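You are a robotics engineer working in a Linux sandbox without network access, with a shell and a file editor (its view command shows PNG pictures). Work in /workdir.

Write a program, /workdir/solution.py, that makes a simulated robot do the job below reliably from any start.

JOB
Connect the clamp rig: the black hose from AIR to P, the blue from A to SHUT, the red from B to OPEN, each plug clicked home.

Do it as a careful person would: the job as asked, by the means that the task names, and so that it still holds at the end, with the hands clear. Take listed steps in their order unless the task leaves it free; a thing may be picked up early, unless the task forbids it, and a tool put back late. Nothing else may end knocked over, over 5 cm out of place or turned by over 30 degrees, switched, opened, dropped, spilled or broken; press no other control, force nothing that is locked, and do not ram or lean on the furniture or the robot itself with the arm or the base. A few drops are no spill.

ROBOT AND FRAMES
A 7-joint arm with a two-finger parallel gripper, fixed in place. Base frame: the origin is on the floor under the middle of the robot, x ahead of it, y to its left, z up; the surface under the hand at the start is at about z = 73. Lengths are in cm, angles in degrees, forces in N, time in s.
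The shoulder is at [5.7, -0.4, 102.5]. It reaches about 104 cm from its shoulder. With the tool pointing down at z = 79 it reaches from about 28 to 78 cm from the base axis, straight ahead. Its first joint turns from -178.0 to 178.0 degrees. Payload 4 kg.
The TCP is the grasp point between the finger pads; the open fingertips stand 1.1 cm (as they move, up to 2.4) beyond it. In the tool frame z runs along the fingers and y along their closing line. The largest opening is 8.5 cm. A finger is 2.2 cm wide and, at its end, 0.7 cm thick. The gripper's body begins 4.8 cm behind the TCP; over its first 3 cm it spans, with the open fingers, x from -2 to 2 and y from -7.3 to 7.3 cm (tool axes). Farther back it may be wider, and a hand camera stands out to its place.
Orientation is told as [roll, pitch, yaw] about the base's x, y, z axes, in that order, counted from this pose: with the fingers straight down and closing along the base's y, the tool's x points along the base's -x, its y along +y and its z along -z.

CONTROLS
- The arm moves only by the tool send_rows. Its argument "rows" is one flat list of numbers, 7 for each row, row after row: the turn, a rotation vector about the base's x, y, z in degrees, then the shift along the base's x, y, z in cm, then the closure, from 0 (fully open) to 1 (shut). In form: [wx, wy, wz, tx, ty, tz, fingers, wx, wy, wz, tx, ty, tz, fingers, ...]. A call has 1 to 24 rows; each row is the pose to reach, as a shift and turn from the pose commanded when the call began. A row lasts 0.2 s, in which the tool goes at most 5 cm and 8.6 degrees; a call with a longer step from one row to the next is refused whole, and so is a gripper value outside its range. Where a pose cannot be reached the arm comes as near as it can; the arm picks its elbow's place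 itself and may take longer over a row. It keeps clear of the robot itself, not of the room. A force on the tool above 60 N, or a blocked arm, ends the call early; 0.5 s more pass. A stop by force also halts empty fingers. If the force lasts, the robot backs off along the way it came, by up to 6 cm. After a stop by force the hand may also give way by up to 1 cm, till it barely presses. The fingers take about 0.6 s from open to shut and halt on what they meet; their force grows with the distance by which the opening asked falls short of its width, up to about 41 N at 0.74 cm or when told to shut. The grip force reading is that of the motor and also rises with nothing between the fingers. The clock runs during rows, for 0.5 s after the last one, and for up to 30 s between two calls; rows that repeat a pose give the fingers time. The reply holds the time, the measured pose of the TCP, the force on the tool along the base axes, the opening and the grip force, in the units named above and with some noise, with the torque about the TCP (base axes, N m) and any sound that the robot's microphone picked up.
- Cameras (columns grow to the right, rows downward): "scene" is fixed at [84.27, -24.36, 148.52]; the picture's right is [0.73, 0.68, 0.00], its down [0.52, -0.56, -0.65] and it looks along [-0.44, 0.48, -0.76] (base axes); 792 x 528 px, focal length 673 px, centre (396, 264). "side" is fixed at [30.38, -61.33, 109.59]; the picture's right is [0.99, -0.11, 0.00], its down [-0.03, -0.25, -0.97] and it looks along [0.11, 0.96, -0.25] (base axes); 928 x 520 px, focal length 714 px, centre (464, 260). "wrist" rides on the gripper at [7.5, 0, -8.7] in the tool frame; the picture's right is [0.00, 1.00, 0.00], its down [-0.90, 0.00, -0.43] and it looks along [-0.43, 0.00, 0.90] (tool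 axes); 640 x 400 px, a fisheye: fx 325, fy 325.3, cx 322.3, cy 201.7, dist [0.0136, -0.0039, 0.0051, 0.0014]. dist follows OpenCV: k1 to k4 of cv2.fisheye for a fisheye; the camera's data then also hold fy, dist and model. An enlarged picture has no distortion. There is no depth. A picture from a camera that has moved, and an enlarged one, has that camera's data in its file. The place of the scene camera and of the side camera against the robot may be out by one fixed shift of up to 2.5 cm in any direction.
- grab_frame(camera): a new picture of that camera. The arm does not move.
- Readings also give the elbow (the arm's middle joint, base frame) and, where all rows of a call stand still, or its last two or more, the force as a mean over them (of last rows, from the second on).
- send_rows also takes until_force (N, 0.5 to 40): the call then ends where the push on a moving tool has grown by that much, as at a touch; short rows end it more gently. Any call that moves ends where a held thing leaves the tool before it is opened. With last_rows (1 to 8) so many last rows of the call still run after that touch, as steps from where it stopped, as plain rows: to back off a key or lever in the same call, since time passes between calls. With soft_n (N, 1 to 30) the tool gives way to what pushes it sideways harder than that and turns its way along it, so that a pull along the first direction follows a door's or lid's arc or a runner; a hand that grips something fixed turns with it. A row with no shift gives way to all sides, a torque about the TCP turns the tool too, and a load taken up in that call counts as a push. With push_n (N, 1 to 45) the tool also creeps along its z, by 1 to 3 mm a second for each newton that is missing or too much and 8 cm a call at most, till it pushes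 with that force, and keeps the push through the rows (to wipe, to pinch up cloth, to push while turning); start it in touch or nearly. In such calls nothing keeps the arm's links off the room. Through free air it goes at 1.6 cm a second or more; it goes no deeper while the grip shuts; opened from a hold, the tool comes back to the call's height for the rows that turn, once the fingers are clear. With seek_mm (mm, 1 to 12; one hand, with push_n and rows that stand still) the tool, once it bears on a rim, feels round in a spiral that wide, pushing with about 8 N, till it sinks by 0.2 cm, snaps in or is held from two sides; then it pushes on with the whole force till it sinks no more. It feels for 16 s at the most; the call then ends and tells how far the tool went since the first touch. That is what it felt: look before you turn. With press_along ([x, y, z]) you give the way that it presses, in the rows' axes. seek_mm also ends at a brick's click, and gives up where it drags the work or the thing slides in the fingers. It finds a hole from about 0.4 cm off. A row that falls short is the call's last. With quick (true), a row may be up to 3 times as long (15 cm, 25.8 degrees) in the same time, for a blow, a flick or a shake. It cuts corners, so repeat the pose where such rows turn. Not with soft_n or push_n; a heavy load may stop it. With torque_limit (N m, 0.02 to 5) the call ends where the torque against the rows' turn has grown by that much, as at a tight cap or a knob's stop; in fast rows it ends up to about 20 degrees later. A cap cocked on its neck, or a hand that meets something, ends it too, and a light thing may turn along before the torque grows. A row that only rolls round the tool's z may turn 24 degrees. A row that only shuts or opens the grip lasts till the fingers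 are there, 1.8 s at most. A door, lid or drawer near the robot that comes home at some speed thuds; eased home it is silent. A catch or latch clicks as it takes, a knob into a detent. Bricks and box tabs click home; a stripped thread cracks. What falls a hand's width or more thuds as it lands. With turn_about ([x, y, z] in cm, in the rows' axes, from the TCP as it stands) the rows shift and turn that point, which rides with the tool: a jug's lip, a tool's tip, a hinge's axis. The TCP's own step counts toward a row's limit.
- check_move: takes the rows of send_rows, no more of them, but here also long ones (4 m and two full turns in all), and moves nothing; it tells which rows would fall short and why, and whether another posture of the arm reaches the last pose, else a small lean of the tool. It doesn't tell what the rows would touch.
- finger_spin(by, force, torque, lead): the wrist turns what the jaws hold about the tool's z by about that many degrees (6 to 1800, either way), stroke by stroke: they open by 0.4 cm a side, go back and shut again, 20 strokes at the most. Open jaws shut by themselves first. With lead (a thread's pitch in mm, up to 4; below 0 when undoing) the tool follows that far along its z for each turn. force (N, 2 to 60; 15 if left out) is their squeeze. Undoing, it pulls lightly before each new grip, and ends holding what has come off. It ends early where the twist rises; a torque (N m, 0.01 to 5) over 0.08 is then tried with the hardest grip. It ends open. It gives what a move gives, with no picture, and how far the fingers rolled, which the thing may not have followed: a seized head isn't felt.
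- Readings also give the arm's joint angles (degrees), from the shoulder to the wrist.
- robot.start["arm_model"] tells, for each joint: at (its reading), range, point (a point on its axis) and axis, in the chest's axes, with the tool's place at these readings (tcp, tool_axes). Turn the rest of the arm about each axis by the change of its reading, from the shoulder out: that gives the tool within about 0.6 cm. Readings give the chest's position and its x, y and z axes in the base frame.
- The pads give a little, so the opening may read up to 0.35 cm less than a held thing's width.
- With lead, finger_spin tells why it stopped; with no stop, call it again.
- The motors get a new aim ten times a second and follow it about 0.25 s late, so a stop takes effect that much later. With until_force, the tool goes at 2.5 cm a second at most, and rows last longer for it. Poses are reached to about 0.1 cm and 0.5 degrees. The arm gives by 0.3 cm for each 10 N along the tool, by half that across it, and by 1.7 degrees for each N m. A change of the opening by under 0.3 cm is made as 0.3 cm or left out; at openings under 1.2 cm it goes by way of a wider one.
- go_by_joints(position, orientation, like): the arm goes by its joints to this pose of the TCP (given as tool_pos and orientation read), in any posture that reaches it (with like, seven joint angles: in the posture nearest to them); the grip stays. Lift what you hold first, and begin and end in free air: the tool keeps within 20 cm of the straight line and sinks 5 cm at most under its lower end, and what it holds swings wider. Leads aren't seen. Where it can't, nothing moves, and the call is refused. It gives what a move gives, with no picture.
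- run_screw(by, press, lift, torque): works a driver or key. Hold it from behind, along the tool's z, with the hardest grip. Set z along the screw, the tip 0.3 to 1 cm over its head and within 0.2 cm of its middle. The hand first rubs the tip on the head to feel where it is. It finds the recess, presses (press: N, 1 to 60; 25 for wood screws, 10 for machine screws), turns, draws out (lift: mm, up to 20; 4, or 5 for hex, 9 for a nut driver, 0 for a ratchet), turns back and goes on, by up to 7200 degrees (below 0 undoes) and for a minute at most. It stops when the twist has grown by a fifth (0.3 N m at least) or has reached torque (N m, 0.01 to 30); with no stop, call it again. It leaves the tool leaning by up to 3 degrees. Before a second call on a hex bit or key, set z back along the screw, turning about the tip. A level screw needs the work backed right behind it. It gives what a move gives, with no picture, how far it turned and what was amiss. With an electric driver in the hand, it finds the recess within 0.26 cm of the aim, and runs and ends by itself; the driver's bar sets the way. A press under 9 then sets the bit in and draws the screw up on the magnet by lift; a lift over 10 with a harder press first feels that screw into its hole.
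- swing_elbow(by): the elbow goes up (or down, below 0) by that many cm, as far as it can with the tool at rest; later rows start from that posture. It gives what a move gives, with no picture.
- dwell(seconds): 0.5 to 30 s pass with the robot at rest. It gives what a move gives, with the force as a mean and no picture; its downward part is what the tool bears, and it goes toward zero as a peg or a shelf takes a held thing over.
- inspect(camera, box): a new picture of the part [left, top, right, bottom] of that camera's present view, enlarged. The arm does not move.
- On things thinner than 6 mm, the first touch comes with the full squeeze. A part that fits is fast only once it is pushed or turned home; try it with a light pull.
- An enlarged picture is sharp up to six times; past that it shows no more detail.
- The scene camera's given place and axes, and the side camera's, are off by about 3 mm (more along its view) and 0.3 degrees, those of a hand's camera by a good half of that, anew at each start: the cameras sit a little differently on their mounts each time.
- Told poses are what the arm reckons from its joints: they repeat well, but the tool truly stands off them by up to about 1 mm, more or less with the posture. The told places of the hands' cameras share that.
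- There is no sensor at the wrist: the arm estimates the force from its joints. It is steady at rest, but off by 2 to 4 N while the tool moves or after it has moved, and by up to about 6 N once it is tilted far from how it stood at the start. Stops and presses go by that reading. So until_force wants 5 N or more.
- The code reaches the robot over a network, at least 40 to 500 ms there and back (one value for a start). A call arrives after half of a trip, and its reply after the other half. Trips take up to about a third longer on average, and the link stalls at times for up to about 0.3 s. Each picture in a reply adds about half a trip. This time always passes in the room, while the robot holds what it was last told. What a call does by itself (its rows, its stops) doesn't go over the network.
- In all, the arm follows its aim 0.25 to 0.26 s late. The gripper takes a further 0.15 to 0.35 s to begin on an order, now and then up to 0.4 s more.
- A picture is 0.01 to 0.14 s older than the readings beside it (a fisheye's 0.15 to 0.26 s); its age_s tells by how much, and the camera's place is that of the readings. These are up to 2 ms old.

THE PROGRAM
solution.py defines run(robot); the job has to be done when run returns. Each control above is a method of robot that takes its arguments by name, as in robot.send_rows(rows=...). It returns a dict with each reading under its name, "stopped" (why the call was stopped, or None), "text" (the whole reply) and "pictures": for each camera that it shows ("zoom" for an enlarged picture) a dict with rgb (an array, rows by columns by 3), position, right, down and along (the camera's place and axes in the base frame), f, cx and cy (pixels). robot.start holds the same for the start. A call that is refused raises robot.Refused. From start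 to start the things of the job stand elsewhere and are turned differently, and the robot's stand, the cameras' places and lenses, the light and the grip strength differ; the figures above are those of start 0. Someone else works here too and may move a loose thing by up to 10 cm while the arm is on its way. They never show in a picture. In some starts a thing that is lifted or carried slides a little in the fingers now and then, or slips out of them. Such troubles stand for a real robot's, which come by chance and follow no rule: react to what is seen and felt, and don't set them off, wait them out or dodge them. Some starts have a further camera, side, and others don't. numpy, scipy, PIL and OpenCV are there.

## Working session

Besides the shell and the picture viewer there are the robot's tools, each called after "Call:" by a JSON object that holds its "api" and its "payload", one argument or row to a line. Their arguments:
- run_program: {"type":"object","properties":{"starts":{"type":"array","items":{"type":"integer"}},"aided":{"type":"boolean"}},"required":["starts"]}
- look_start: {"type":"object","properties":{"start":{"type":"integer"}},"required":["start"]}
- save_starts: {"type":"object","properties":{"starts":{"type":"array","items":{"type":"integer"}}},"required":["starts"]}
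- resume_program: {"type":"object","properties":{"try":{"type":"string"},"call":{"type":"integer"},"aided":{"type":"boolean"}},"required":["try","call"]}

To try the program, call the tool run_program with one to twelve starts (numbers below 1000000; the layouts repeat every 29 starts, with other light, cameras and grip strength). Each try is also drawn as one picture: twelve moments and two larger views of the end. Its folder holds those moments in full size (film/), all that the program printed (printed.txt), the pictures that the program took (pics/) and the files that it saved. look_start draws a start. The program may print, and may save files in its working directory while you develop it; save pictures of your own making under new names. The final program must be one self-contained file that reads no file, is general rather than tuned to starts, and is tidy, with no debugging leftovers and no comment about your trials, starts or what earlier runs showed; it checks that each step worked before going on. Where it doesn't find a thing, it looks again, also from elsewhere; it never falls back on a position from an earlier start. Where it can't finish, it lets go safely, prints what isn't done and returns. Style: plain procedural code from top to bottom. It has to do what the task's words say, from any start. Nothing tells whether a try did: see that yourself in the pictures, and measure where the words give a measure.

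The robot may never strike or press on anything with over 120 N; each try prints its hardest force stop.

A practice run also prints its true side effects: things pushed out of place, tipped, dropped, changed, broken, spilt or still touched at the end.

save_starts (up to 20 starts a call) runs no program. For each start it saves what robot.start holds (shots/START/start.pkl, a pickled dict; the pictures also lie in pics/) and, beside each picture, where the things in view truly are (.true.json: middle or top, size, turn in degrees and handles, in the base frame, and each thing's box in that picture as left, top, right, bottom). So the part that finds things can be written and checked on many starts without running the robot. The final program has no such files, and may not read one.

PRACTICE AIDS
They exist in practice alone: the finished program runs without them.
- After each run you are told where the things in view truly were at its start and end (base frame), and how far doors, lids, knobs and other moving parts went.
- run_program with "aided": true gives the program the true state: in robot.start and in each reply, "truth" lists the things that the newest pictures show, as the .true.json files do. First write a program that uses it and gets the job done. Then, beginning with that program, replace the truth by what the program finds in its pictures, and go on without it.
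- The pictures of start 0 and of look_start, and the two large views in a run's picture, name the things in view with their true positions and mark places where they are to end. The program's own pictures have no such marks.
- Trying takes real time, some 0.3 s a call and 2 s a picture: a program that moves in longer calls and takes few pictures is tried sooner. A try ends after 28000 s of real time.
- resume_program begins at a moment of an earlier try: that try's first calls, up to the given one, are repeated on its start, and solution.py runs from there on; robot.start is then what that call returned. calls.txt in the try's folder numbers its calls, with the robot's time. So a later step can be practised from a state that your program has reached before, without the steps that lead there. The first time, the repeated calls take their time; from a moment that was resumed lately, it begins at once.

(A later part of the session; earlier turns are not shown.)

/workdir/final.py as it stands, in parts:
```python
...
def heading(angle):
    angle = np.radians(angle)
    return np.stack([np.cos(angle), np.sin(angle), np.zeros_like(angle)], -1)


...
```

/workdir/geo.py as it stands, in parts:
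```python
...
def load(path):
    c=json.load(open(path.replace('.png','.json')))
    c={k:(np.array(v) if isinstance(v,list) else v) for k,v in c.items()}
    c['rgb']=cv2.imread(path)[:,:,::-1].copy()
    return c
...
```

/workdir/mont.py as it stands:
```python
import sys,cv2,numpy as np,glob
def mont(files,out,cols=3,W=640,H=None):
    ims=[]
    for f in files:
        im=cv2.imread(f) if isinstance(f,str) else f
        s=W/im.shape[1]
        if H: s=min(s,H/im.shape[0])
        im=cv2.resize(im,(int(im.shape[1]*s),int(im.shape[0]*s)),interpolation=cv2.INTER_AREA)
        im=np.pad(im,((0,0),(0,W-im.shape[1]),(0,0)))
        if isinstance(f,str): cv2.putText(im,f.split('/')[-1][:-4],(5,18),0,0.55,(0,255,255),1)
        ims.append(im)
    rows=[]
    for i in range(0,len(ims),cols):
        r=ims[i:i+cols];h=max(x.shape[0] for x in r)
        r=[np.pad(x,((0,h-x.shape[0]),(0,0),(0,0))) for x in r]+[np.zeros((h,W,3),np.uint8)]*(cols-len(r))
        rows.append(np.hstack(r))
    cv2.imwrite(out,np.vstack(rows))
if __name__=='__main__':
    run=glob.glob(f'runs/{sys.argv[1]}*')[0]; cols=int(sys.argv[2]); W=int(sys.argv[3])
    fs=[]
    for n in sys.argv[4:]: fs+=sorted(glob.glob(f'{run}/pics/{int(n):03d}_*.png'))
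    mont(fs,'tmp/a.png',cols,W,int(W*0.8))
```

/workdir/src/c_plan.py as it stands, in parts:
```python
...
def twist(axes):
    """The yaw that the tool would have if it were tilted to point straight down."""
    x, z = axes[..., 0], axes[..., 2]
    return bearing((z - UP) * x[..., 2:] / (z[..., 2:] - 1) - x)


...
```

```bash
cd /workdir && head -12 runs/036_start485/log.txt | cut -c1-300; head -8 runs/036_start485/calls.txt; cat runs/036_start485/printed.txt; ls runs/036_start485/film runs/036_start485/pics | head -24; python3 - <<'E'
from dev import *
r='runs/036_start485/'
fs=sorted(glob.glob(r+'pics/000_*.png'))+sorted(glob.glob(r+'film/*.png'))[:2]
mont(fs,'tmp/a.png',3,620,480)
print(open(r+'pics/000_wrist.json').read()[:600])
E
```

```text
[2 p1 2s] JOINTS the force on the tool passed its limit at 70 N (the readings are from after the stop); the commanded pose is now the measured one [98.5, 5.5, -2.6, 93.8, 8.7, 73.4, 71.2] [ 37.  20.   0.  80.   0.  80. -15.]
[3 p1 4s] STOP stopped in row 3: the force on the tool passed its limit at 71 N (the readings are from af [4.32, 40.18, 108.82] [-3.2, -3.4, -1.2] [98.0, 4.2, -4.1, 96.7, 13.8, 68.7, 68.8]
[9 p4 13s] fit_rig [ 61.62  22.6   72.66 302.05] [([61.6, 22.3, 76.6], -58.0)]
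[11 p5 18s] fit_rig [ 61.73  22.37  72.84 302.21] [([61.6, 22.3, 76.6], -58.0)]
[13 p6 22s] fit_rig [ 61.66  22.57  72.79 302.08] [([61.6, 22.3, 76.6], -58.0)]
[15 p7 27s] fit_rig [ 61.5   22.52  72.79 302.01] [([61.6, 22.3, 76.6], -58.0)]
[15 p7 27s] measure [ 61.62  22.47  73.   302.05] [-0.1   0.08 -0.34]
[15 p7 27s] check_rig (array([ 61.75,  22.43,  72.95, 301.71]), 0.71)
[16 p7 34s] JOINTS None [42.5, 46.2, 21.4, 44.6, -15.4, 91.2, -5.6] [ 35.  20.   0.  80.   0.  80. -13.]
[22 p10 40s] wall (136, 32.1)
[29 p13 50s] find black [3.89, 3.88, 3.88, 3.88, 3.88, 3.88] 
      [39.34 36.58 74.01] y-40 t98 loc[-23.7 -11.6   1. ] | true [39.3, 36.5, 73.9] y-35.0 t98 
1 0.2 s grab_frame
2 2.4 s go_by_joints
3 3.6 s send_rows
4 5.0 s send_rows
5 5.2 s inspect
6 10.4 s send_rows
7 10.6 s inspect
8 12.9 s send_rows
All six plugs are clicked home.
runs/036_start485/film:
00_0s.png
01_18s.png
02_73s.png
03_100s.png
04_125s.png
05_162s.png
06_230s.png
07_296s.png
08_385s.png
09_476s.png
10_657s.png
11_739s.png

runs/036_start485/pics:
000_scene.json
000_scene.png
000_side.json
000_side.png
000_wrist.json
000_wrist.png
001_scene.json
001_scene.png
005_zoom.json
{"position": [-5.68, 37.63, 117.75], "right": [0.0013, 1.0, 0.0014], "down": [0.9033, -0.0017, 0.4289], "along": [0.4289, 0.0007, -0.9033], "f": 325.0, "cx": 322.3, "cy": 201.7, "fy": 325.3, "dist": [0.0136, -0.0039, 0.0051, 0.0014], "model": "fisheye", "age_s": 0.241}
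```

View /workdir/tmp/a.png

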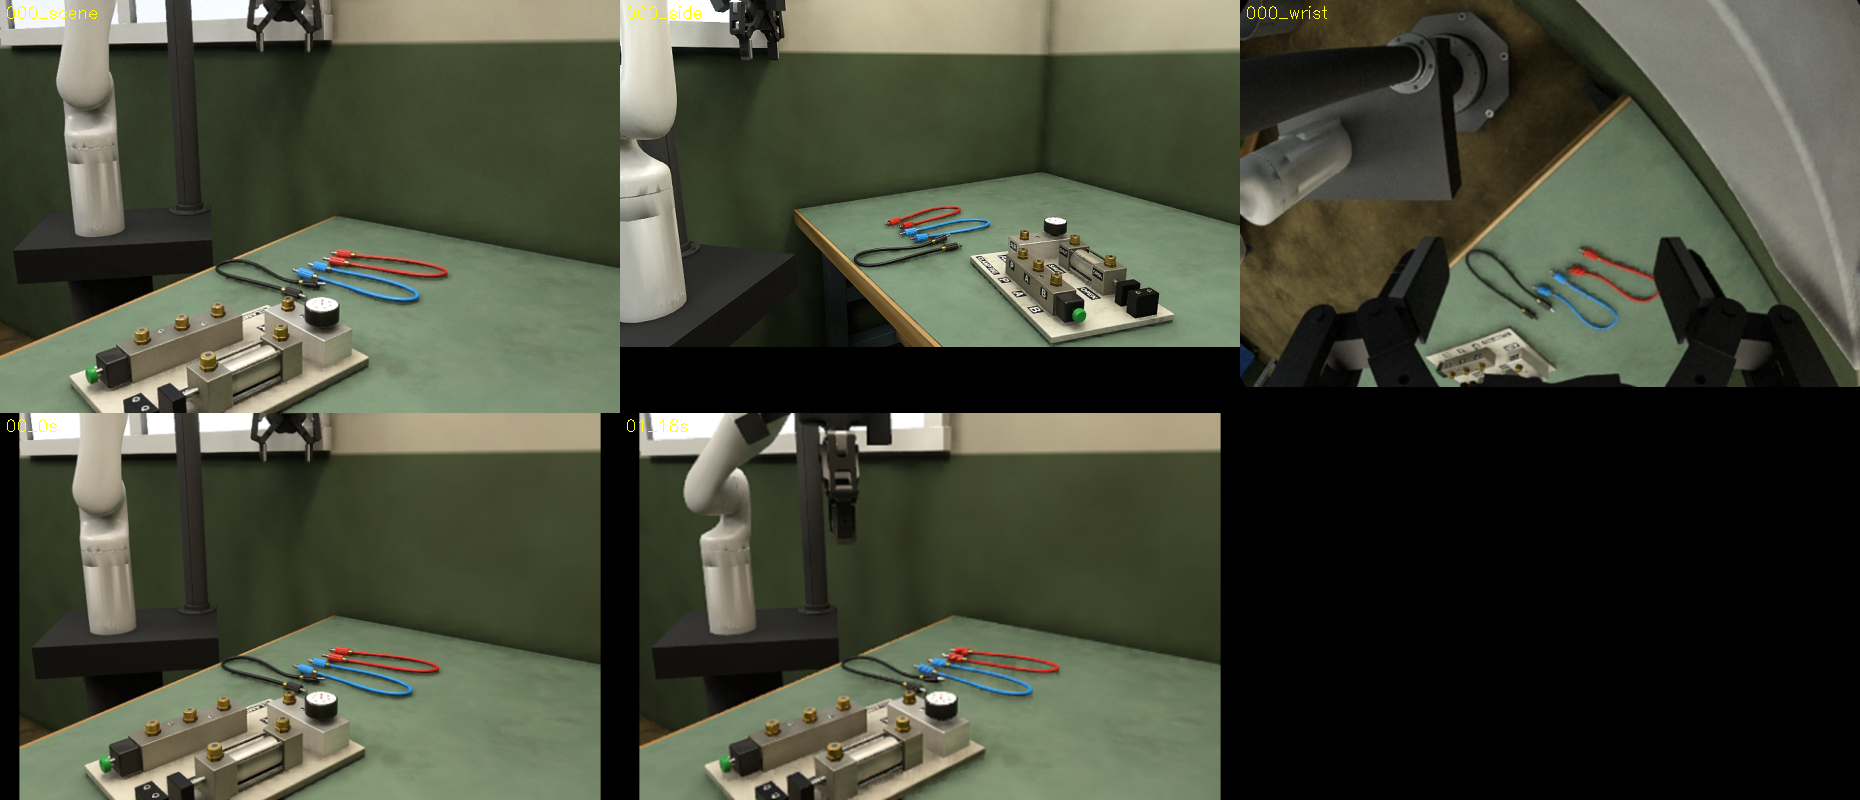

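Call:
{"api": "save_starts", "payload": {
  "starts": [485]
}}

```text
shots/485: start.pkl, pics/000_scene.true.json, pics/000_wrist.true.json, pics/000_side.true.json
```

```bash
cd /workdir && python3 - <<'E'
from dev import *
s=pickle.load(open('shots/485/start.pkl','rb'))
print({k:v for k,v in s.items() if k not in('pictures','arm_model','text','truth')})
rows=[]
for d in sorted(glob.glob('runs/0[23]*')):
    f=d+'/pics/000_wrist.json'
    if not os.path.exists(f): continue
    j=json.load(open(f)); st=int(d.split('start')[-1])
    R=np.array([j['right'],j['down'],j['along']]).T@MOUNT[1]; p=np.array(j['position'])-R@MOUNT[0]
    wall=None
    if os.path.exists(d+'/log.txt'):
        import re
        m=re.findall(r'wall \((\S+), (\S+)\)',open(d+'/log.txt').read())
        if m: wall=np.median(np.array(m,float),0)
    rows.append((st%29,st,p.round(0),round(float(twist(R))),None if wall is None else (wall, round(wall[1]-heading(wall[0])@p))))
seen=set()
for r in sorted(rows,key=lambda r:r[:2]):
    if r[1] in seen: continue
    seen.add(r[1]); print(*r)
E
```

```text
{'stopped': None, 'time_s': 0.0, 'tool_pos': [1.78, 37.67, 109.03], 'orientation': [0.0, 0.0, 0.0], 'force': [0.0, 0.0, 0.0], 'torque': [0.0, 0.0, 0.0], 'width': 8.51, 'finger_force': 0.2, 'joint angles': [95.0, 9.2, -1.4, 88.2, 0.2, 82.6, 83.6], 'elbow': [5.98, 6.8, 143.99], 'chest position': [-0.0, 0.0, 102.47], 'chest axes': [[1.0, 0.0, 0.0], [0.0, 1.0, 0.0], [0.0, 0.0, 1.0]]}
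0 203 [54.  8. 98.] 0 (array([87. , 60.8]), 50)
0 232 [ 42.  18. 105.] 0 (array([91. , 57.3]), 40)
0 406 [ 15.  43. 104.] 0 None
0 464 [ 13.  42. 108.] 0 (array([89. , 58.2]), 16)
1 204 [ 54.   2. 101.] 0 (array([136. ,  33.1]), 71)
1 233 [ 44.  16. 108.] 0 (array([136. ,  31.2]), 52)
1 291 [ 44.  33. 105.] 0 (array([136. ,  32.1]), 41)
1 407 [ 37.  28. 103.] 0 None
1 436 [ 47.  21. 102.] 0 (array([135. ,  33.7]), 52)
2 205 [ 22. -40. 109.] 0 (array([ 0., 68.]), 46)
2 234 [ 22. -38. 103.] 0 (array([-2. , 69.5]), 47)
2 292 [ 41. -31. 103.] 0 (array([-1. , 68.4]), 27)
2 408 [ 32. -41. 101.] 0 None
2 437 [ 28. -36. 109.] 0 (array([-1. , 69.1]), 40)
3 206 [32. 30. 99.] 0 (array([89. , 59.1]), 29)
3 235 [ 42.  10. 109.] 0 (array([88. , 59.5]), 48)
3 409 [ 36.  24. 103.] 0 None
3 467 [ 25.  39. 108.] 0 (array([88., 60.]), 20)
4 207 [ 32.  30. 101.] 0 (array([88. , 68.8]), 38)
4 236 [ 53.   3. 103.] 0 (array([88. , 70.4]), 65)
4 410 [ 43.  32. 102.] 0 None
4 468 [ 11.  44. 104.] 0 (array([88. , 69.2]), 24)
5 208 [50. 22. 99.] 0 (array([133. ,  34.7]), 52)
5 237 [  7.  37. 106.] 0 (array([134. ,  34.1]), 12)
5 295 [  8.  37. 106.] 0 (array([137. ,  30.9]), 11)
5 411 [ 33.  32. 104.] 0 None
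5 469 [ 35.  30. 101.] 0 (array([134.5 ,  34.25]), 37)
5 498 [  8.  37. 101.] 0 (array([135.,  34.]), 14)
6 209 [ 46.   1. 109.] 0 (array([136. ,  32.8]), 65)
6 238 [  8.  37. 109.] 0 (array([134. ,  34.6]), 14)
6 296 [22. 39. 99.] 0 (array([134. ,  33.4]), 20)
6 470 [ 43.  17. 106.] 0 (array([136. ,  32.5]), 51)
7 210 [ 42.  18. 103.] 0 (array([89. , 59.8]), 41)
7 239 [ 43.  33. 105.] 0 (array([90. , 58.7]), 26)
7 413 [54. -5. 99.] 0 (array([90., 58.]), 63)
8 211 [12. 45. 99.] 0 (array([90. , 58.5]), 14)
8 240 [ 32.  33. 103.] 0 (array([91. , 57.2]), 25)
8 298 [ 45.  -7. 107.] 0 (array([91. , 57.2]), 65)
8 472 [ 46.  -7. 107.] 0 (array([89. , 58.8]), 65)
9 212 [ 49.  24. 104.] 0 (array([88. , 54.7]), 29)
9 241 [ 28.  38. 102.] 0 (array([89. , 53.9]), 16)
9 473 [ 46.  29. 106.] 0 (array([91. , 52.6]), 25)
10 213 [ 49.  17. 105.] 0 (array([90. , 49.4]), 32)
10 242 [ 50. -20. 103.] 0 (array([90. , 48.9]), 69)
10 416 [ 32.  32. 101.] 0 (array([90. , 48.9]), 17)
11 214 [ 31.  31. 101.] 0 (array([89. , 64.1]), 32)
11 243 [  8.  45. 105.] 0 (array([89. , 63.1]), 18)
11 475 [ 43.  14. 101.] 0 (array([90. , 63.9]), 50)
12 215 [ 45.   7. 107.] 0 (array([90., 58.]), 51)
12 244 [ 47.  24. 105.] 0 (array([89. , 58.6]), 34)
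12 476 [ 19.  42. 107.] 0 (array([87. , 59.6]), 17)
13 100 [18. 49. 99.] 0 (array([88. , 65.1]), 16)
13 216 [ 23.  40. 100.] 0 (array([88., 65.]), 25)
13 245 [ 53. -10.  99.] 0 (array([90. , 63.3]), 74)
13 477 [ 50.  -8. 100.] 0 (array([88. , 64.4]), 70)
14 101 [ 43.  16. 106.] 0 (array([89. , 65.2]), 48)
14 217 [ 35.  29. 109.] 0 (array([89. , 64.3]), 34)
14 246 [ 27.  40. 105.] 0 (array([90. , 63.3]), 24)
14 420 [ 43.  31. 109.] 0 (array([89., 64.]), 33)
15 102 [ 17.  43. 107.] 0 (array([91. , 52.2]), 10)
15 218 [ 45.  30. 105.] 0 (array([89. , 54.3]), 23)
15 247 [ 44.  14. 105.] 0 (array([89.  , 53.95]), 40)
15 421 [ 38.  22. 107.] 0 (array([90. , 52.2]), 30)
15 508 [ 28.  37. 105.] 0 (array([89.5, 52.8]), 16)
16 103 [ 43.  20. 104.] 0 (array([91. , 52.8]), 33)
16 219 [ 43. -13. 109.] 0 (array([89.  , 54.55]), 67)
16 248 [ 42.  19. 101.] 0 (array([88. , 55.3]), 35)
16 422 [ 30.  34. 100.] 0 (array([91. , 52.3]), 19)
17 17 [ 45.   8. 103.] 0 (array([88. , 60.2]), 50)
17 104 [ 42.  10. 102.] 0 (array([90. , 59.2]), 49)
17 220 [ 46.   6. 103.] 0 (array([89. , 59.1]), 52)
17 249 [ 41.  15. 103.] 0 (array([90. , 57.9]), 43)
17 307 [ 26.  41. 100.] 0 (array([89. , 59.2]), 18)
17 423 [ 44.  14. 104.] 0 (array([88.5 , 59.65]), 44)
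17 510 [ 53.  -6. 102.] 0 (array([89.  , 59.25]), 65)
18 105 [ 43.  24. 105.] 0 (array([87. , 70.2]), 44)
18 221 [ 15.  43. 107.] 0 (array([88. , 69.8]), 26)
18 250 [54. -1. 99.] 0 (array([84. , 72.5]), 68)
18 308 [ 19.  42. 105.] 0 (array([88. , 68.8]), 26)
18 482 [ 38.  26. 108.] 0 (array([86. , 71.2]), 43)
19 19 [ 32.  33. 109.] 0 (array([133.5,  39.7]), 38)
19 106 [ 30.  31. 102.] 0 (array([134.  ,  39.95]), 38)
19 222 [ 17.  43. 100.] 0 (array([133. ,  40.3]), 21)
19 251 [ 24.  39. 107.] 0 (array([133.,  41.]), 29)
19 309 [46. 26. 99.] 0 (array([133.5 ,  40.85]), 54)
19 483 [ 32.  33. 104.] 0 (array([135. ,  38.2]), 37)
19 512 [ 25.  33. 103.] 0 (array([135. ,  37.9]), 32)
19 541 [ 51.   5. 103.] 0 (array([134. ,  38.9]), 70)
20 107 [ 49.  -2. 108.] 0 (array([92. , 56.4]), 60)
20 223 [ 47.   5. 108.] 0 (array([90. , 58.9]), 54)
20 252 [ 45. -11. 108.] 0 (array([88. , 59.3]), 68)
20 484 [ 49.  -9. 108.] 0 (array([91. , 58.3]), 69)
21 108 [ 45.  17. 101.] 0 (array([136. ,  32.3]), 53)
21 224 [ 44.  33. 106.] 0 (array([134. ,  33.7]), 41)
21 253 [  4.  37. 109.] 0 (array([136. ,  31.9]), 9)
21 311 [ 22.  40. 106.] 0 (array([134. ,  34.5]), 21)
21 485 [  2.  38. 109.] 0 (array([135. ,  33.2]), 8)
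22 109 [ 43.  17. 103.] 0 (array([89. , 63.9]), 46)
22 225 [ 45.  -5. 103.] 0 (array([88., 65.]), 68)
22 254 [ 21.  43. 103.] 0 (array([88. , 65.6]), 22)
22 312 [ 45.  10. 104.] 0 (array([89. , 63.8]), 53)
22 428 [ 36.  27. 108.] 0 (array([89. , 64.6]), 37)
23 110 [ 45. -10. 104.] 0 (array([90.5 , 47.85]), 58)
23 226 [ 48.   1. 101.] 0 (array([88. , 51.1]), 48)
23 255 [ 54.   6. 101.] 0 (array([91.5 , 46.35]), 41)
23 313 [ 43.  31. 106.] 0 (array([88. , 50.5]), 18)
23 400 [ 46.  -9. 104.] 0 None
23 429 [ 27.  37. 108.] 0 (array([89. , 49.4]), 12)
23 516 [ 42.  -4. 107.] 0 (array([90. , 47.7]), 52)
24 227 [34. 40. 99.] 0 (array([88. , 69.4]), 29)
24 401 [ 28.  37. 106.] 0 None
24 430 [ 35.  31. 101.] 0 (array([87.5 , 70.15]), 37)
24 517 [ 35.  30. 106.] 0 (array([88. , 68.9]), 38)
25 228 [ 51.   7. 106.] 0 (array([91. , 51.4]), 46)
25 402 [ 42.  19. 103.] 0 None
25 489 [ 44.  14. 103.] 0 (array([89. , 54.6]), 40)
26 200 [ 45.   9. 109.] 0 (array([90. , 58.5]), 49)
26 229 [ 25.  39. 108.] 0 (array([90. , 58.3]), 20)
26 316 [25. 39. 99.] 0 (array([92. , 56.9]), 19)
26 403 [ 29.  36. 101.] 0 None
26 432 [ 47.  26. 106.] 0 (array([90.  , 58.05]), 32)
27 201 [ 44.  13. 108.] 0 (array([89. , 53.9]), 40)
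27 230 [ 51. -15. 102.] 0 (array([90. , 53.5]), 68)
27 404 [ 46.   7. 103.] 0 None
27 491 [ 47.  13. 103.] 0 (array([90. , 53.6]), 41)
28 202 [ 36. -32. 107.] 0 (array([-1.5 , 64.85]), 28)
28 231 [  8. -37. 109.] 0 (array([-1. , 63.3]), 54)
28 405 [ 42. -34.  99.] 0 None
28 492 [ -5. -37. 106.] 0 (array([-1.  , 64.35]), 68)
```

```bash
cd /workdir; ls; wc -l src/*; cat build.sh
```

```text
body.py
build.sh
chk.py
dev.py
final.py
fk.py
geo.py
lg.sh
lib0.py
lib1.py
m.py
mont.py
par.sh
pics
runs
seq.py
shots
solution.py
src
src_013
src_019
src_021
src_025
src_027
src_030
src_031
src_032
src_035
st.py
start0
summary.txt
t1.py
t10.py
t11.py
t12.py
t13.py
t14.py
t15.py
t16.py
t17.py
t18.py
t19.py
t2.py
t20.py
t21.py
t22.py
t23.py
t24.py
t25.py
t26.py
t27.py
t28.py
t29.py
t3.py
t30.py
t31.py
t32.py
t33.py
t34.py
t35.py
t36.py
t37.py
t38.py
t39.py
t4.py
t40.py
t41.py
t42.py
t43.py
t44.py
t45.py
t46.py
t47.py
t48.py
t49.py
t5.py
t50.py
t51.py
t52.py
t53.py
t54.py
t55.py
t56.py
t57.py
t58.py
t59.py
t6.py
t60.py
t61.py
t62.py
t63.py
t64.py
t65.py
t66.py
t67.py
t7.py
t8.py
t9.py
tmp
  138 src/a_head.py
  359 src/b_vision.py
  358 src/c_plan.py
  145 src/d_motion.py
  320 src/e_job.py
  110 src/z_dev.py
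 1430 total
#!/bin/bash
cd /workdir
python3 - "$1" <<'P'
import glob,sys,ast
s='\n\n\n'.join(open(f).read().strip('\n') for f in sorted(glob.glob('src/[a-y]_*.py')))+'\n'
open('final.py','w').write(s)
if sys.argv[1]!='final': s+=open('src/z_dev.py').read()
ast.parse(s); open('solution.py','w').write(s); print(len(s.splitlines()),'lines')
P
```

```bash
cd /workdir; cat src/a_head.py src/d_motion.py
```

```text
"""Connect the clamp rig: black hose AIR-P, blue hose A-SHUT, red hose B-OPEN.

For each of the six plugs in turn the robot finds the rig and the plug with its hand camera,
picks a grasp that also suits the push, looks at how the plug sits in the fingers and where the
socket is, and pushes until it clicks.  It then looks whether all plugs so far are still home.

Lengths are in cm, angles in degrees.  A pose is (position, 3x3 axes).  A plug is
(centre of its body, unit axis towards its tip).
"""
import cv2
import numpy as np
from scipy import ndimage
from scipy.spatial.transform import Rotation

HOSES = [("black", "AIR", "P"), ("blue", "A", "SHUT"), ("red", "B", "OPEN")]
COLOURS = {socket: colour for colour, *ends in HOSES for socket in ends}
PARTNERS = {socket: other for _, *ends in HOSES for socket, other in zip(ends, ends[::-1])}
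TABLE_Z = 73.0
UP = np.array([0.0, 0.0, 1.0])
TOOL_DOWN = np.diag([-1.0, 1.0, -1.0])
BEARINGS = np.arange(0, 360, 10.0)

# The rig in its own frame, whose origin lies on the table under the middle of the plate.
SOCKETS = {"AIR": (-9.97, -0.8, 6.0), "P": (-2.65, -5.1, 6.0), "A": (2.15, -5.1, 6.0),
           "SHUT": (-3.85, 5.15, 6.6), "B": (6.95, -5.1, 6.0), "OPEN": (5.15, 5.1, 6.6)}
PLATE = (-13.5, 13.5, -9.5, 9.5, 1.0)
BLOCKS = [(-4.9, 9.15, -6.85, -3.35, 4.5), (9.2, 11.7, -6.7, -3.7, 4.2), (11.7, 14.7, -6.9, -3.5, 4.5),
          (-12.2, -7.7, -2.6, 8.0, 4.5), (-11.9, -7.9, 3.2, 7.2, 7.3), (-5.25, 6.55, 3.2, 7.1, 5.2),
          (6.6, 10.0, 3.6, 6.6, 4.3), (11.3, 13.3, 3.1, 6.8, 4.6)]

# Turned parts, along their axes.  Faces: (place, radius, radius of what stands out of it, way it faces).
# Rings: (place, radius).  Sides: (from, to, radius).
PLUG_FACES = [(2.5, 0.17, 0.0, 1), (1.3, 0.62, 0.29, 1), (-1.3, 0.59, 0.45, -1), (-2.0, 0.35, 0.3, -1)]
PLUG_RINGS = [(2.36, 0.29), (1.99, 0.29), (1.76, 0.29), (-1.2, 0.68), (-1.91, 0.45)]
PLUG_SIDES = [(2.0, 2.36, 0.29), (1.4, 1.76, 0.29), (-1.91, -1.3, 0.45)]
BODY_SIDE = (-1.2, 1.24, 0.68)
SOCKET_FACES = [(0.0, 0.36, 0.0, 1), (0.0, 0.425, 0.0, 1), (-0.04, 0.73, 0.0, 1)]
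SOCKET_RINGS = [(0.0, 0.36), (0.0, 0.425), (-0.04, 0.73)]
SOCKET_SIDES = [(-0.8, -0.07, 0.75)]
PLUG_TIP, PLUG_FRONT, PLUG_FERRULE, PLUG_REAR = 2.5, 1.3, -1.7, -2.0
HOSE_LENGTH, LOOP_WIDTH, LOOP_CURL = 32.0, 6.6, 18.0

# The scores above which the pictures are taken to show a thing.
PLUG_MARK, NEAR_MARK, SEATED_MARK, HELD_MARK = 3.15, 2.6, 1.5, 4.5
RIG_MARK, SOCKET_MARK, WALL_MARK = 0.45, 0.25, 0.12

# The arm, and the hand as boxes (x, |y|, z ranges in the tool's frame); the fingers' y counts from their pads.
SHOULDER = np.array([6.0, 0.0, 102.5])
UPPER_ARM, FOREARM, WRIST_TO_TCP = 42.07, 31.4, 30.95
FINGER_BOXES = [(-1.1, 1.1, 0, 0.8, 1.5, 2.43), (-1.1, 1.1, 0, 1.3, -1.4, 1.5),
                (-1.4, 1.4, 0, 3.0, -3.4, -1.4), (-2.0, 2.0, 0, 4.2, -5.0, -3.4)]
BODY_BOXES = [(-2.0, 2.0, 0, 6.6, -10.4, -5.0), (-3.75, 3.75, 0, 3.75, -31.0, -10.4),
              (-5.4, -3.1, 0, 1.7, -12.3, -8.3), (3.75, 9.8, 0, 2.2, -12.4, -8.5),
              (3.3, 7.7, 0, 4.3, -16.5, -14.2)]
PAD_CORNER = np.array([-1.1, 0.0, 2.43])
FULL_OPENING, GAP = 8.5, 2.7
TETHER_Z, HIGH_Z, CARRY_Z = TABLE_Z + 17, TABLE_Z + 28, TABLE_Z + 38
HOVER = 5.5
TOO_COSTLY = 13.0
MOST_TRIES = 11


# ---------------------------------------------------------------- geometry

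def unit(v):
    return v / (np.linalg.norm(v, axis=-1, keepdims=True) + 1e-12)


def dot(a, b):
    return np.sum(a * b, axis=-1, keepdims=True)


def turn(vector):
    return Rotation.from_rotvec(vector, degrees=True).as_matrix()


def turn_between(axes, other):
    return Rotation.from_matrix(other @ np.swapaxes(axes, -1, -2)).as_rotvec(degrees=True)


def heading(angle):
    angle = np.radians(angle)
    return np.stack([np.cos(angle), np.sin(angle), np.zeros_like(angle)], -1)


def bearing(v):
    return np.degrees(np.arctan2(v[..., 1], v[..., 0]))


def wrap(angle):
    return (angle + 180) % 360 - 180


def angle_between(a, b):
    return np.degrees(np.arccos(np.clip(dot(unit(a), unit(b))[..., 0], -1, 1)))


def span(a, b):
    """The level distance between two places."""
    return np.linalg.norm(a[..., :2] - b[..., :2], axis=-1)


def at_height(position, z):
    return position * [1, 1, 0] + z * UP


def across(axis):
    """Two unit vectors at right angles to the axis and to each other."""
    first = unit(np.cross(axis, UP if abs(axis[2]) < 0.8 else [1.0, 0, 0]))
    return first, np.cross(axis, first)


def ramp(x, low, high):
    return np.clip((x - low) / (high - low), 0, 1)


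def lattice(*steps):
    return np.stack(np.meshgrid(*steps, indexing="ij"), -1)


def on_rig(rig, points):
    """Points of the rig's frame in the base frame; rig is (x, y, z, yaw)."""
    return rig[:3] + np.asarray(points, float) @ turn(rig[3] * UP).T


def maximise(score, spread, rounds=10, count=200):
    """Cross-entropy search round zero.  score rates rows of parameters."""
    rng = np.random.default_rng(0)
    best, mean, shape = np.zeros(len(spread)), np.zeros(len(spread)), np.diag(np.square(spread))
    for _ in range(rounds):
        tries = np.vstack([best, mean, rng.multivariate_normal(mean, shape, count)])
        marks = score(tries)
        elite = tries[np.argsort(-marks)[:count // 8]]
        best, steps = elite[0], elite - mean
        mean, shape = elite.mean(0), 0.2 * shape + 0.8 * steps.T @ steps / len(elite)
    return best, marks.max()



# ---------------------------------------------------------------- moving and looking

def new_cell(robot):
    """What the program knows: the robot's last reply, its hand camera, the rig and the plugs that are home."""
    cell = {"robot": robot, "reply": robot.start, "closure": 0.0, "lens_shift": np.zeros(3),
            "rig": None, "wall": (UP, np.inf), "seated": set(), "landings": {}, "popped": False, "failed": []}
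    position, axes = tool_pose(cell)
    cell["lens"] = view_of(robot.start["pictures"]["wrist"], 30)
    cell["mount"] = (cell["lens"]["eye"] - position) @ axes, cell["lens"]["axes"] @ axes
    return cell


def tool_pose(cell):
    axes = Rotation.from_euler("xyz", cell["reply"]["orientation"], degrees=True).as_matrix()
    return np.array(cell["reply"]["tool_pos"], float), axes @ TOOL_DOWN


def rows_from(start, poses, closure):
    rows, last = [], np.zeros(3)
    for position, axes in poses:
        short = turn_between(start[1], axes)
        last = min(short, short - 360 * unit(short), key=lambda vector: np.linalg.norm(vector - last))
        rows += [*last, *(position - start[0]), closure]
    return [float(value) for value in rows]


def note(cell, reply):
    """Keep the robot's reply, and whether a plug that the fingers do not hold was heard to pop out."""
    cell["reply"] = reply
    cell["popped"] |= "pop" in reply.get("heard", "") and not has_plug(cell)


def move(cell, poses, step=4.0, rest=1, **limits):
    """Take the tool through the poses in rows of at most this length.  True if nothing stopped it."""
    path = [tool_pose(cell)]
    for pose in poses:
        last = path[-1]
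        count = 1 + int(max(np.linalg.norm(pose[0] - last[0]) / step,
                            np.linalg.norm(turn_between(last[1], pose[1])) / min(8.0, 3 * step)))
        path += [blend(last, pose, (k + 1) / count) for k in range(count)]
    path += path[-1:] * rest
    for k in range(0, len(path) - 1, 22):
        rows = rows_from(path[k], path[k + 1:k + 23], cell["closure"])
        note(cell, cell["robot"].send_rows(rows=rows, **limits))
        if cell["reply"]["stopped"] or "out of reach" in cell["reply"]["text"]:
            return False
    return True


def shift(cell, vector, **options):
    position, axes = tool_pose(cell)
    return move(cell, [(position + vector, axes)], **options)


def set_opening(cell, opening):
    cell["closure"] = 1 - opening / FULL_OPENING
    move(cell, [], rest=3)


def has_something(cell):
    return cell["closure"] == 1 and cell["reply"]["width"] > 0.2


def has_plug(cell):
    return has_something(cell) and abs(cell["reply"]["width"] - 2 * BODY_SIDE[2]) < 0.2


def elbow_is_up(cell):
    return cell["reply"]["elbow"][2] > SHOULDER[2]


def in_reach(cell, poses):
    return "every row is in reach" in cell["robot"].check_move(rows=rows_from(tool_pose(cell), poses, 0.0))["text"]


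def by_joints(cell, pose, wind):
    """Go by the joints to an upright pose, with the elbow up and the last joint wound as told.  True if it did."""
    angles = Rotation.from_matrix(pose[1] @ TOOL_DOWN).as_euler("xyz", degrees=True)
    like = np.array([bearing(pose[0] - SHOULDER), 20, 0, 80, 0, 80, np.clip(180 - wind, -175, 175)])
    try:
        note(cell, cell["robot"].go_by_joints(position=pose[0].tolist(), orientation=angles.tolist(),
                                              like=like.tolist()))
    except cell["robot"].Refused:
        return False
    return not cell["reply"]["stopped"]


def rise(cell):
    """Draw the hand back and up, till it is upright and over everything."""
    pose = tool_pose(cell)
    if pose[0][2] < HIGH_Z - 1 or pose[1][2, 2] > -0.99:
        high, near, _ = way_in(pose, -UP)
        if pose[0][2] < TETHER_Z and not move(cell, [near], step=2.0, rest=0):
            shift(cell, 5 * UP, step=2.0)
        if not move(cell, [high]):
            by_joints(cell, high, winding(high))


def travel(cell, pose, wind):
    """Go over everything to a high and upright pose.  True if the tool got there."""
    rise(cell)
    if by_joints(cell, pose, wind):
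        return True
    start = tool_pose(cell)
    arc = wrap(bearing(pose[0] - SHOULDER) - bearing(start[0] - SHOULDER))
    return move(cell, orbit(SHOULDER, start, pose[0], arc, arc)) and by_joints(cell, pose, wind)


def look(cell, target, radius):
    """A view by the hand's camera, enlarged to show this radius round the target."""
    (position, axes), (place, aim) = tool_pose(cell), cell["mount"]
    lens = dict(cell["lens"], eye=position + axes @ place, axes=aim @ axes.T)
    distance, size = np.linalg.norm(target - lens["eye"]), np.array(lens["rgb"].shape[1::-1])
    half = max(int(lens["focal"][0] * np.arctan(radius / distance)), 54)
    if 2 * half < size[1]:
        middle = project(lens, target).clip(half, size - half).astype(int)
        box = [*(middle - half).tolist(), *(middle + half).tolist()]
        view = view_of(cell["robot"].inspect(camera="wrist", box=box)["pictures"]["zoom"], distance)
    else:
        view = view_of(cell["robot"].grab_frame(camera="wrist")["pictures"]["wrist"], distance)
    axes = view["axes"].T @ aim
    view["tool"] = view["eye"] - axes @ place, axes
    view["eye"] = view["eye"] + axes @ cell["lens_shift"]
    return view


def survey(cell, middle, target, radius, aside):
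    """Views of the target from three places high over middle, the outer two this far to either side."""
    out, (normal, distance) = bearing(middle - SHOULDER), cell["wall"]
    places = [within_reach(at_height(middle + ahead * heading(out) + left * heading(out + 90), HIGH_Z), 30, 62)
              for ahead, left in ((0, -aside), (0.55 * aside, 0), (0, aside))]
    if span(places[2], tool_pose(cell)[0]) < span(places[0], tool_pose(cell)[0]):
        places.reverse()
    views = []
    for place in places:
        pose = place - max(place @ normal + 16 - distance, 0) * normal, upright_tool(out - 180)
        if views:
            move(cell, [pose], rest=2)
        else:
            travel(cell, pose, winding(pose))
            set_opening(cell, FULL_OPENING)
        views.append(look(cell, target, radius))
    return views
```

```bash
cd /workdir; cat src/e_job.py
```

```text
# ---------------------------------------------------------------- finding things

def rig_guesses(cell):
    """Places where the rig may be: where it was, then where the cameras show it with the arm here and there."""
    if cell["rig"] is not None:
        yield cell["rig"]
    for direction in (0, -45, 45, -90, 90):
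        under = at_height(tool_pose(cell)[0], TABLE_Z)
        for camera in ("scene", "wrist"):
            picture = cell["robot"].grab_frame(camera=camera)["pictures"][camera]
            view = view_of(picture, 0.85 * np.linalg.norm(picture["position"] - under))
            rig, mark = search_rig([view], SHOULDER, 75)
            if mark > RIG_MARK and 25 < span(rig, SHOULDER) < 80:
                yield rig
        travel(cell, (at_height(SHOULDER + 32 * heading(direction), HIGH_Z), upright_tool(direction - 180)), 180)


def measure_rig(cell, rig):
    """Fix the rig's pose, and how far the hand's camera is off its told place, by views with the hand turned."""
    place, terms, seen = within_reach(at_height(rig[:3], HIGH_Z), 30, 62), [], []
    for spin in (-110, 0, 110):
        move(cell, [(place, upright_tool(bearing(place - SHOULDER) - 180 + spin))], rest=2)
        view = look(cell, rig[:3] + 5 * UP, 13)
        terms.append(np.hstack([np.eye(3, 2), -view["tool"][1]]))
        seen.append(at_height(fit_rig([view], rig)[:3], rig[2] - TABLE_Z))
    x, y, *offset = np.linalg.lstsq(np.vstack(terms), np.hstack(seen), rcond=0.1)[0]
    cell["rig"] = np.array([x, y, TABLE_Z, rig[3]])
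    cell["lens_shift"] += offset


def check_rig(cell):
    """Find the rig and see that the seated plugs are still there.  False if there is no rig."""
    for guess in rig_guesses(cell):
        middle = at_height(guess[:3], TABLE_Z + 5)
        views = survey(cell, middle, middle, 13, 16)
        rig, mark = search_rig(views, middle, 12)
        if mark < RIG_MARK:
            continue
        if cell["rig"] is None or span(rig, cell["rig"]) > 0.6 or abs(wrap(rig[3] - cell["rig"][3])) > 3:
            measure_rig(cell, fit_rig(views, np.array([rig[0], rig[1], TABLE_Z, rig[3]])))
        doubtful = {socket for socket in cell["seated"] if not shows_seated(cell, views, socket)}
        if doubtful:
            views += survey(cell, middle - 5 * heading(bearing(middle - SHOULDER)), middle, 13, 23)
            cell["seated"] -= {socket for socket in doubtful if not shows_seated(cell, views, socket)}
        cell["popped"] = False
        return True
    return False


def shows_seated(cell, views, socket):
    """Whether the views show the right plug home in the socket.  After a pop, less doubt is allowed."""
    offset, mark = fit_seated(views, COLOURS[socket], seated_plug(cell["rig"], socket))
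    return mark > SEATED_MARK and np.hypot(*offset[:2]) < 0.4 and offset[2] < (0.2 if cell["popped"] else 0.55)


def scene_view(cell):
    """The fixed camera's first picture, with the camera shifted till the rig shows where it is."""
    picture = cell["robot"].start["pictures"]["scene"]
    view = view_of(picture, np.linalg.norm(picture["position"] - cell["rig"][:3]))
    seen, mark = search_rig([view], cell["rig"], 6)
    if mark > RIG_MARK and np.linalg.norm((cell["rig"] - seen)[:3]) < 4:
        view["eye"] += (cell["rig"] - seen)[:3]
    return view


def plug_guesses(cell, colour, known):
    """Places where a free plug may be: by its hose's seated end, where wide pictures show the like, on the rig."""
    middle, reach = (at_height(known[0][0], TABLE_Z + 3), HOSE_LENGTH) if known else (cell["rig"][:3] + 3 * UP, 64)
    if known:
        yield middle
    for back in (0, 14):
        views, tried = survey(cell, middle - back * heading(bearing(middle - SHOULDER)), middle, 90, 14), []
        for view in views:
            keep_to_table(view, colour, cell["rig"])
        for place, _ in guess_plugs(views, colour, middle, reach, 2.5):
            if len(tried) < 3 and 20 < span(place, SHOULDER) < 80 and all(span(place, old) > 8 for old in tried):
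                if span(place, cell["rig"]) > 18:
                    wall = find_wall(views + [scene_view(cell)], place, bearing(place - cell["rig"][:3]))
                    cell["wall"] = wall or cell["wall"]
                tried.append(place)
                yield place
    yield from middle + 9 * heading(np.arange(0, 360, 90) + 25 * len(cell["failed"]))


def find_free_plugs(cell, socket):
    """The free plugs of the hose that belongs in this socket, and the views that show them."""
    middle, colour, known = cell["rig"][:3], COLOURS[socket], seated_ends(cell, socket)
    for place in plug_guesses(cell, colour, known):
        if span(place, middle) < 18:
            views = survey(cell, place, place, 11, 22)
        else:
            views = survey(cell, place + 10 * heading(bearing(middle - place)), place, 11, 14)
        if plugs := find_plugs(views, colour, place, 12, known):
            return plugs, views
    return [], []


# ---------------------------------------------------------------- handling a plug

def take(cell, colour, option):
    """From high over a plug, go down, close on it and lift it a little.  True if the fingers have it."""
    plug, (_, near, _) = option["plug"], fetch_path(option)
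    set_opening(cell, GAP)
    if not move(cell, [near], step=3.0, rest=2):
        return False
    (centre, _), mark = refit_plug(look(cell, plug[0], 4), colour, plug)
    if mark < NEAR_MARK:
        return False
    pose = holding((centre, plug[1]), option["side"], option["hold"])
    if not move(cell, [blend(tool_pose(cell), pose, 0.8)], step=0.5, rest=0, until_force=12):
        return False
    if not move(cell, [pose], step=0.2, until_force=8):
        if np.linalg.norm(tool_pose(cell)[0] - pose[0]) > 0.5:
            return False
        shift(cell, 0.15 * UP)
    set_opening(cell, 0)
    return has_something(cell) and move(cell, [(pose[0] + 1.5 * UP, pose[1]), near], step=1.5, rest=0)


def let_go(cell):
    set_opening(cell, GAP)
    rise(cell)


def put_down(cell, socket, option):
    """Set the plug down, if the fingers hold it, where it is easy to take again; then let go."""
    position, axes = tool_pose(cell)
    if has_something(cell):
        if anchors := seated_ends(cell, socket):
            costs = landing_costs(cell, PARTNERS[socket]) + abs(wrap(BEARINGS - bearing(position - anchors[0][0]))) / 60
            spot = standing_plug(cell["rig"], PARTNERS[socket], BEARINGS[costs.argmin()])[0] - PLUG_TIP * UP
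            lifted, upright = at_height(position, TETHER_Z), upright_tool(twist(axes))
            move(cell, [(lifted, axes), (lifted, upright), (at_height(spot, TETHER_Z), upright)], step=2.0)
        else:
            spot = resting_place(cell, option["plug"], option["others"])
            if span(spot, position) > 16 or position[2] > TABLE_Z + 12:
                pose = at_height(spot, CARRY_Z), fetch_path(option)[0][1]
                move(cell, [(at_height(position, CARRY_Z), axes)], step=3.0)
                travel(cell, pose, winding(pose))
            else:
                move(cell, [(at_height(position + spot - option["plug"][0], position[2]), axes)], step=1.5)
        (position, axes), (centre, axis) = tool_pose(cell), option["hold"]
        lowest = position[2] + axes[2] @ centre + min(PLUG_TIP * axes[2] @ axis, -BODY_SIDE[2])
        shift(cell, (spot[2] + 3.5 - lowest) * UP, step=2.0)
        shift(cell, -3.2 * UP, step=0.4, until_force=6)
    let_go(cell)


def relocate(cell, socket, plugs, views):
    """Take a plug, or its hose, in whatever way the hand can, and set it down in a better place."""
    options = shifting_options(cell, socket, plugs, views)
    if options:
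        option = min(options, key=lambda option: wary_cost(cell, option))
        high = fetch_path(option)[0]
        if not (travel(cell, high, winding(high)) and take(cell, COLOURS[socket], option)):
            cell["failed"].append(option)
        put_down(cell, socket, option)


def look_at_hold(cell, colour, hold):
    """How the plug now sits in the fingers, or None if it does not."""
    position, axes = tool_pose(cell)
    hold, mark = fit_held(look(cell, position + axes @ (hold[0] + 0.3 * hold[1]), 3), colour, hold)
    return hold if mark > HELD_MARK and has_plug(cell) else None


def easiest_lean(cell, socket, hold, lean):
    """The lean near the planned one that best suits the way in which the plug is held, or None."""
    changes = np.arange(-30, 31, 5.0)
    costs = push_cost(cell, socket, hold, lean + changes, [3]) + abs(changes) / 5
    return lean + changes[costs.argmin()] if costs.min() < TOO_COSTLY else None


def push_home(cell, mouth):
    """Push the plug firmly in from the socket's mouth, feeling round if it is on the rim.  True if it clicks."""
    resting, has_felt, clicked = cell["reply"]["force"][2], False, False
    move(cell, [(mouth[0] - 0.8 * UP, mouth[1])], step=0.25, rest=0, until_force=10)
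    for _ in range(20):
        push, depth = cell["reply"]["force"][2] - resting, mouth[0][2] - tool_pose(cell)[0][2]
        clicked |= "snap" in cell["reply"].get("heard", "")
        firm = 16 if clicked else 28 if depth > 0.5 else 12
        if push > 9 and depth < 0.45 and not has_felt:
            move(cell, [], rest=2, push_n=22, seek_mm=4, press_along=(-UP).tolist())
            has_felt = True
        elif push > firm or depth > 2.2 or not has_plug(cell) or not shift(cell, -0.3 * UP, rest=0):
            break
    for _ in range(2):
        shift(cell, max(cell["reply"]["force"][2] - resting - 3, 0) / 30 * UP)
    return clicked


def line_up(cell, socket, hold, lean):
    """Bring the plug upright over the socket, looking from two heights.  Gives the socket's top and the hold."""
    top = expected = on_rig(cell["rig"], SOCKETS[socket])
    camera_over_tip = PLUG_TIP + (hold[0] - cell["mount"][0]) @ hold[1]
    height, pitch = max(1.1, 4.2 - camera_over_tip), angle_between(hold[1], UP)
    higher = height + np.interp(pitch, [60, 72], [4.4, 1.5])
    if not move(cell, [over_socket(top, higher, lean, hold)], step=1.2, rest=3):
        return None, None
    upper = look(cell, top, 2.5)
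    for _ in range(3):
        aim = over_socket(top, height, lean, hold)
        if not move(cell, [aim], step=1.0, rest=3):
            return None, None
        top, mark = fit_socket([upper, look(cell, top, 2.5)], expected)
        hold = look_at_hold(cell, COLOURS[socket], hold)
        if hold is None or mark < SOCKET_MARK:
            return None, None
        better = over_socket(top, height, lean, hold)
        if np.linalg.norm(better[0] - aim[0]) < 0.6 and np.linalg.norm(turn_between(aim[1], better[1])) < 4:
            break
    return top, hold


def seat(cell, socket, hold, lean):
    """From over the socket, push the plug home; where it will not go, aim nearer or farther.  True if it clicks."""
    for aside in (0, 0.25, -0.25, 0.5, -0.5):
        hold = look_at_hold(cell, COLOURS[socket], hold)
        if hold is None or (lean := easiest_lean(cell, socket, hold, lean)) is None:
            return False
        top, hold = line_up(cell, socket, hold, lean)
        if top is None:
            return False
        top = top + aside * heading(lean)
        if not move(cell, [over_socket(top, 0.6, lean, hold)], step=0.6, rest=2):
            return False
        if push_home(cell, over_socket(top, 0, lean, hold)):
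            return True
        shift(cell, 5 * UP, step=0.6, rest=2)
    return False


def get_ready(cell, socket, option):
    """Go high over the plug.  True if the arm can reach all that the option asks for."""
    (high, near, grasp), delivery = fetch_path(option), delivery_path(cell, socket, option)
    delivery.append((delivery[-1][0] - (HOVER + 1.5) * UP, delivery[-1][1]))
    if seated_ends(cell, socket):
        return travel(cell, high, option["wind"]) and in_reach(cell, [near, grasp, near] + delivery)
    return (travel(cell, delivery[0], winding(delivery[0])) and in_reach(cell, delivery[1:])
            and travel(cell, high, option["wind"]) and in_reach(cell, [near, grasp]))


def deliver(cell, socket, option):
    """Carry the plug that was just taken till it hovers over the socket.  True if it got there."""
    lifted, *way, hover = delivery_path(cell, socket, option)
    if seated_ends(cell, socket):
        way.insert(0, lifted)
    elif not (move(cell, fetch_path(option)[:1], step=3.0) and by_joints(cell, lifted, winding(lifted))):
        return False
    return (has_plug(cell) and move(cell, way, step=3.5) and elbow_is_up(cell)
            and move(cell, [hover], step=2.0, rest=3) and elbow_is_up(cell))


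def carry_out(cell, socket, options):
    """Take a plug and push it into the socket by the best option in reach.  False if none is worth trying."""
    while options:
        option = min(options, key=lambda option: wary_cost(cell, option))
        if wary_cost(cell, option) > TOO_COSTLY:
            break
        cell["failed"].append(option)
        if get_ready(cell, socket, option):
            if (take(cell, COLOURS[socket], option) and deliver(cell, socket, option)
                    and seat(cell, socket, option["hold"], option["lean"])):
                cell["seated"].add(socket)
                cell["landings"][socket] = option["landing"]
                cell["failed"].clear()
                let_go(cell)
            else:
                option["slipped"] = "left the tool" in (cell["reply"]["stopped"] or "")
                put_down(cell, socket, option)
            return True
    cell["failed"] = [option for option in cell["failed"] if np.isnan(option["lean"])]
    return False


def reseat(cell, socket):
    """Draw a plug and push it home again, turned so that the free end of its hose comes to stand elsewhere."""
    landing = cell["landings"][socket]
    plugs = [seated_plug(cell["rig"], socket), standing_plug(cell["rig"], socket, landing)]
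    cell["seated"].remove(socket)
    options = [option for option in grasp_options(cell, socket, plugs, []) if option["plug"] is plugs[0]]
    for option in options:
        option["cost"] += 2 * ramp(abs(wrap(option["landing"] - landing)), 40, 0)
    carry_out(cell, socket, options)
    cell["popped"] |= socket not in cell["seated"]
    cell["seated"].add(socket)


def connect(cell, socket):
    """One try at getting a free plug of the right hose home in the socket."""
    plugs, views = find_free_plugs(cell, socket)
    if not plugs and seated_ends(cell, socket):
        reseat(cell, PARTNERS[socket])
    elif not carry_out(cell, socket, grasp_options(cell, socket, plugs, views)):
        relocate(cell, socket, plugs, views)


# ---------------------------------------------------------------- the job

def run(robot):
    cell = new_cell(robot)
    tries = dict.fromkeys(COLOURS, 0)
    try:
        while check_rig(cell):
            left = [socket for socket in COLOURS if socket not in cell["seated"]]
            if not left or tries[left[0]] == MOST_TRIES:
                break
            socket = left[0]
            tries[socket] += 1
            if tries[socket] % 4 == 0 and seated_ends(cell, socket):
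                reseat(cell, PARTNERS[socket])
            else:
                connect(cell, socket)
    except robot.Refused as refusal:
        print(f"The robot refused a call: {refusal}")
        let_go(cell)
    shift(cell, 8 * UP)
    missing = [f"{colour} plug in {socket}" for socket, colour in COLOURS.items() if socket not in cell["seated"]]
    print("Not done: " + ", ".join(missing) if missing else "All six plugs are clicked home.")
```

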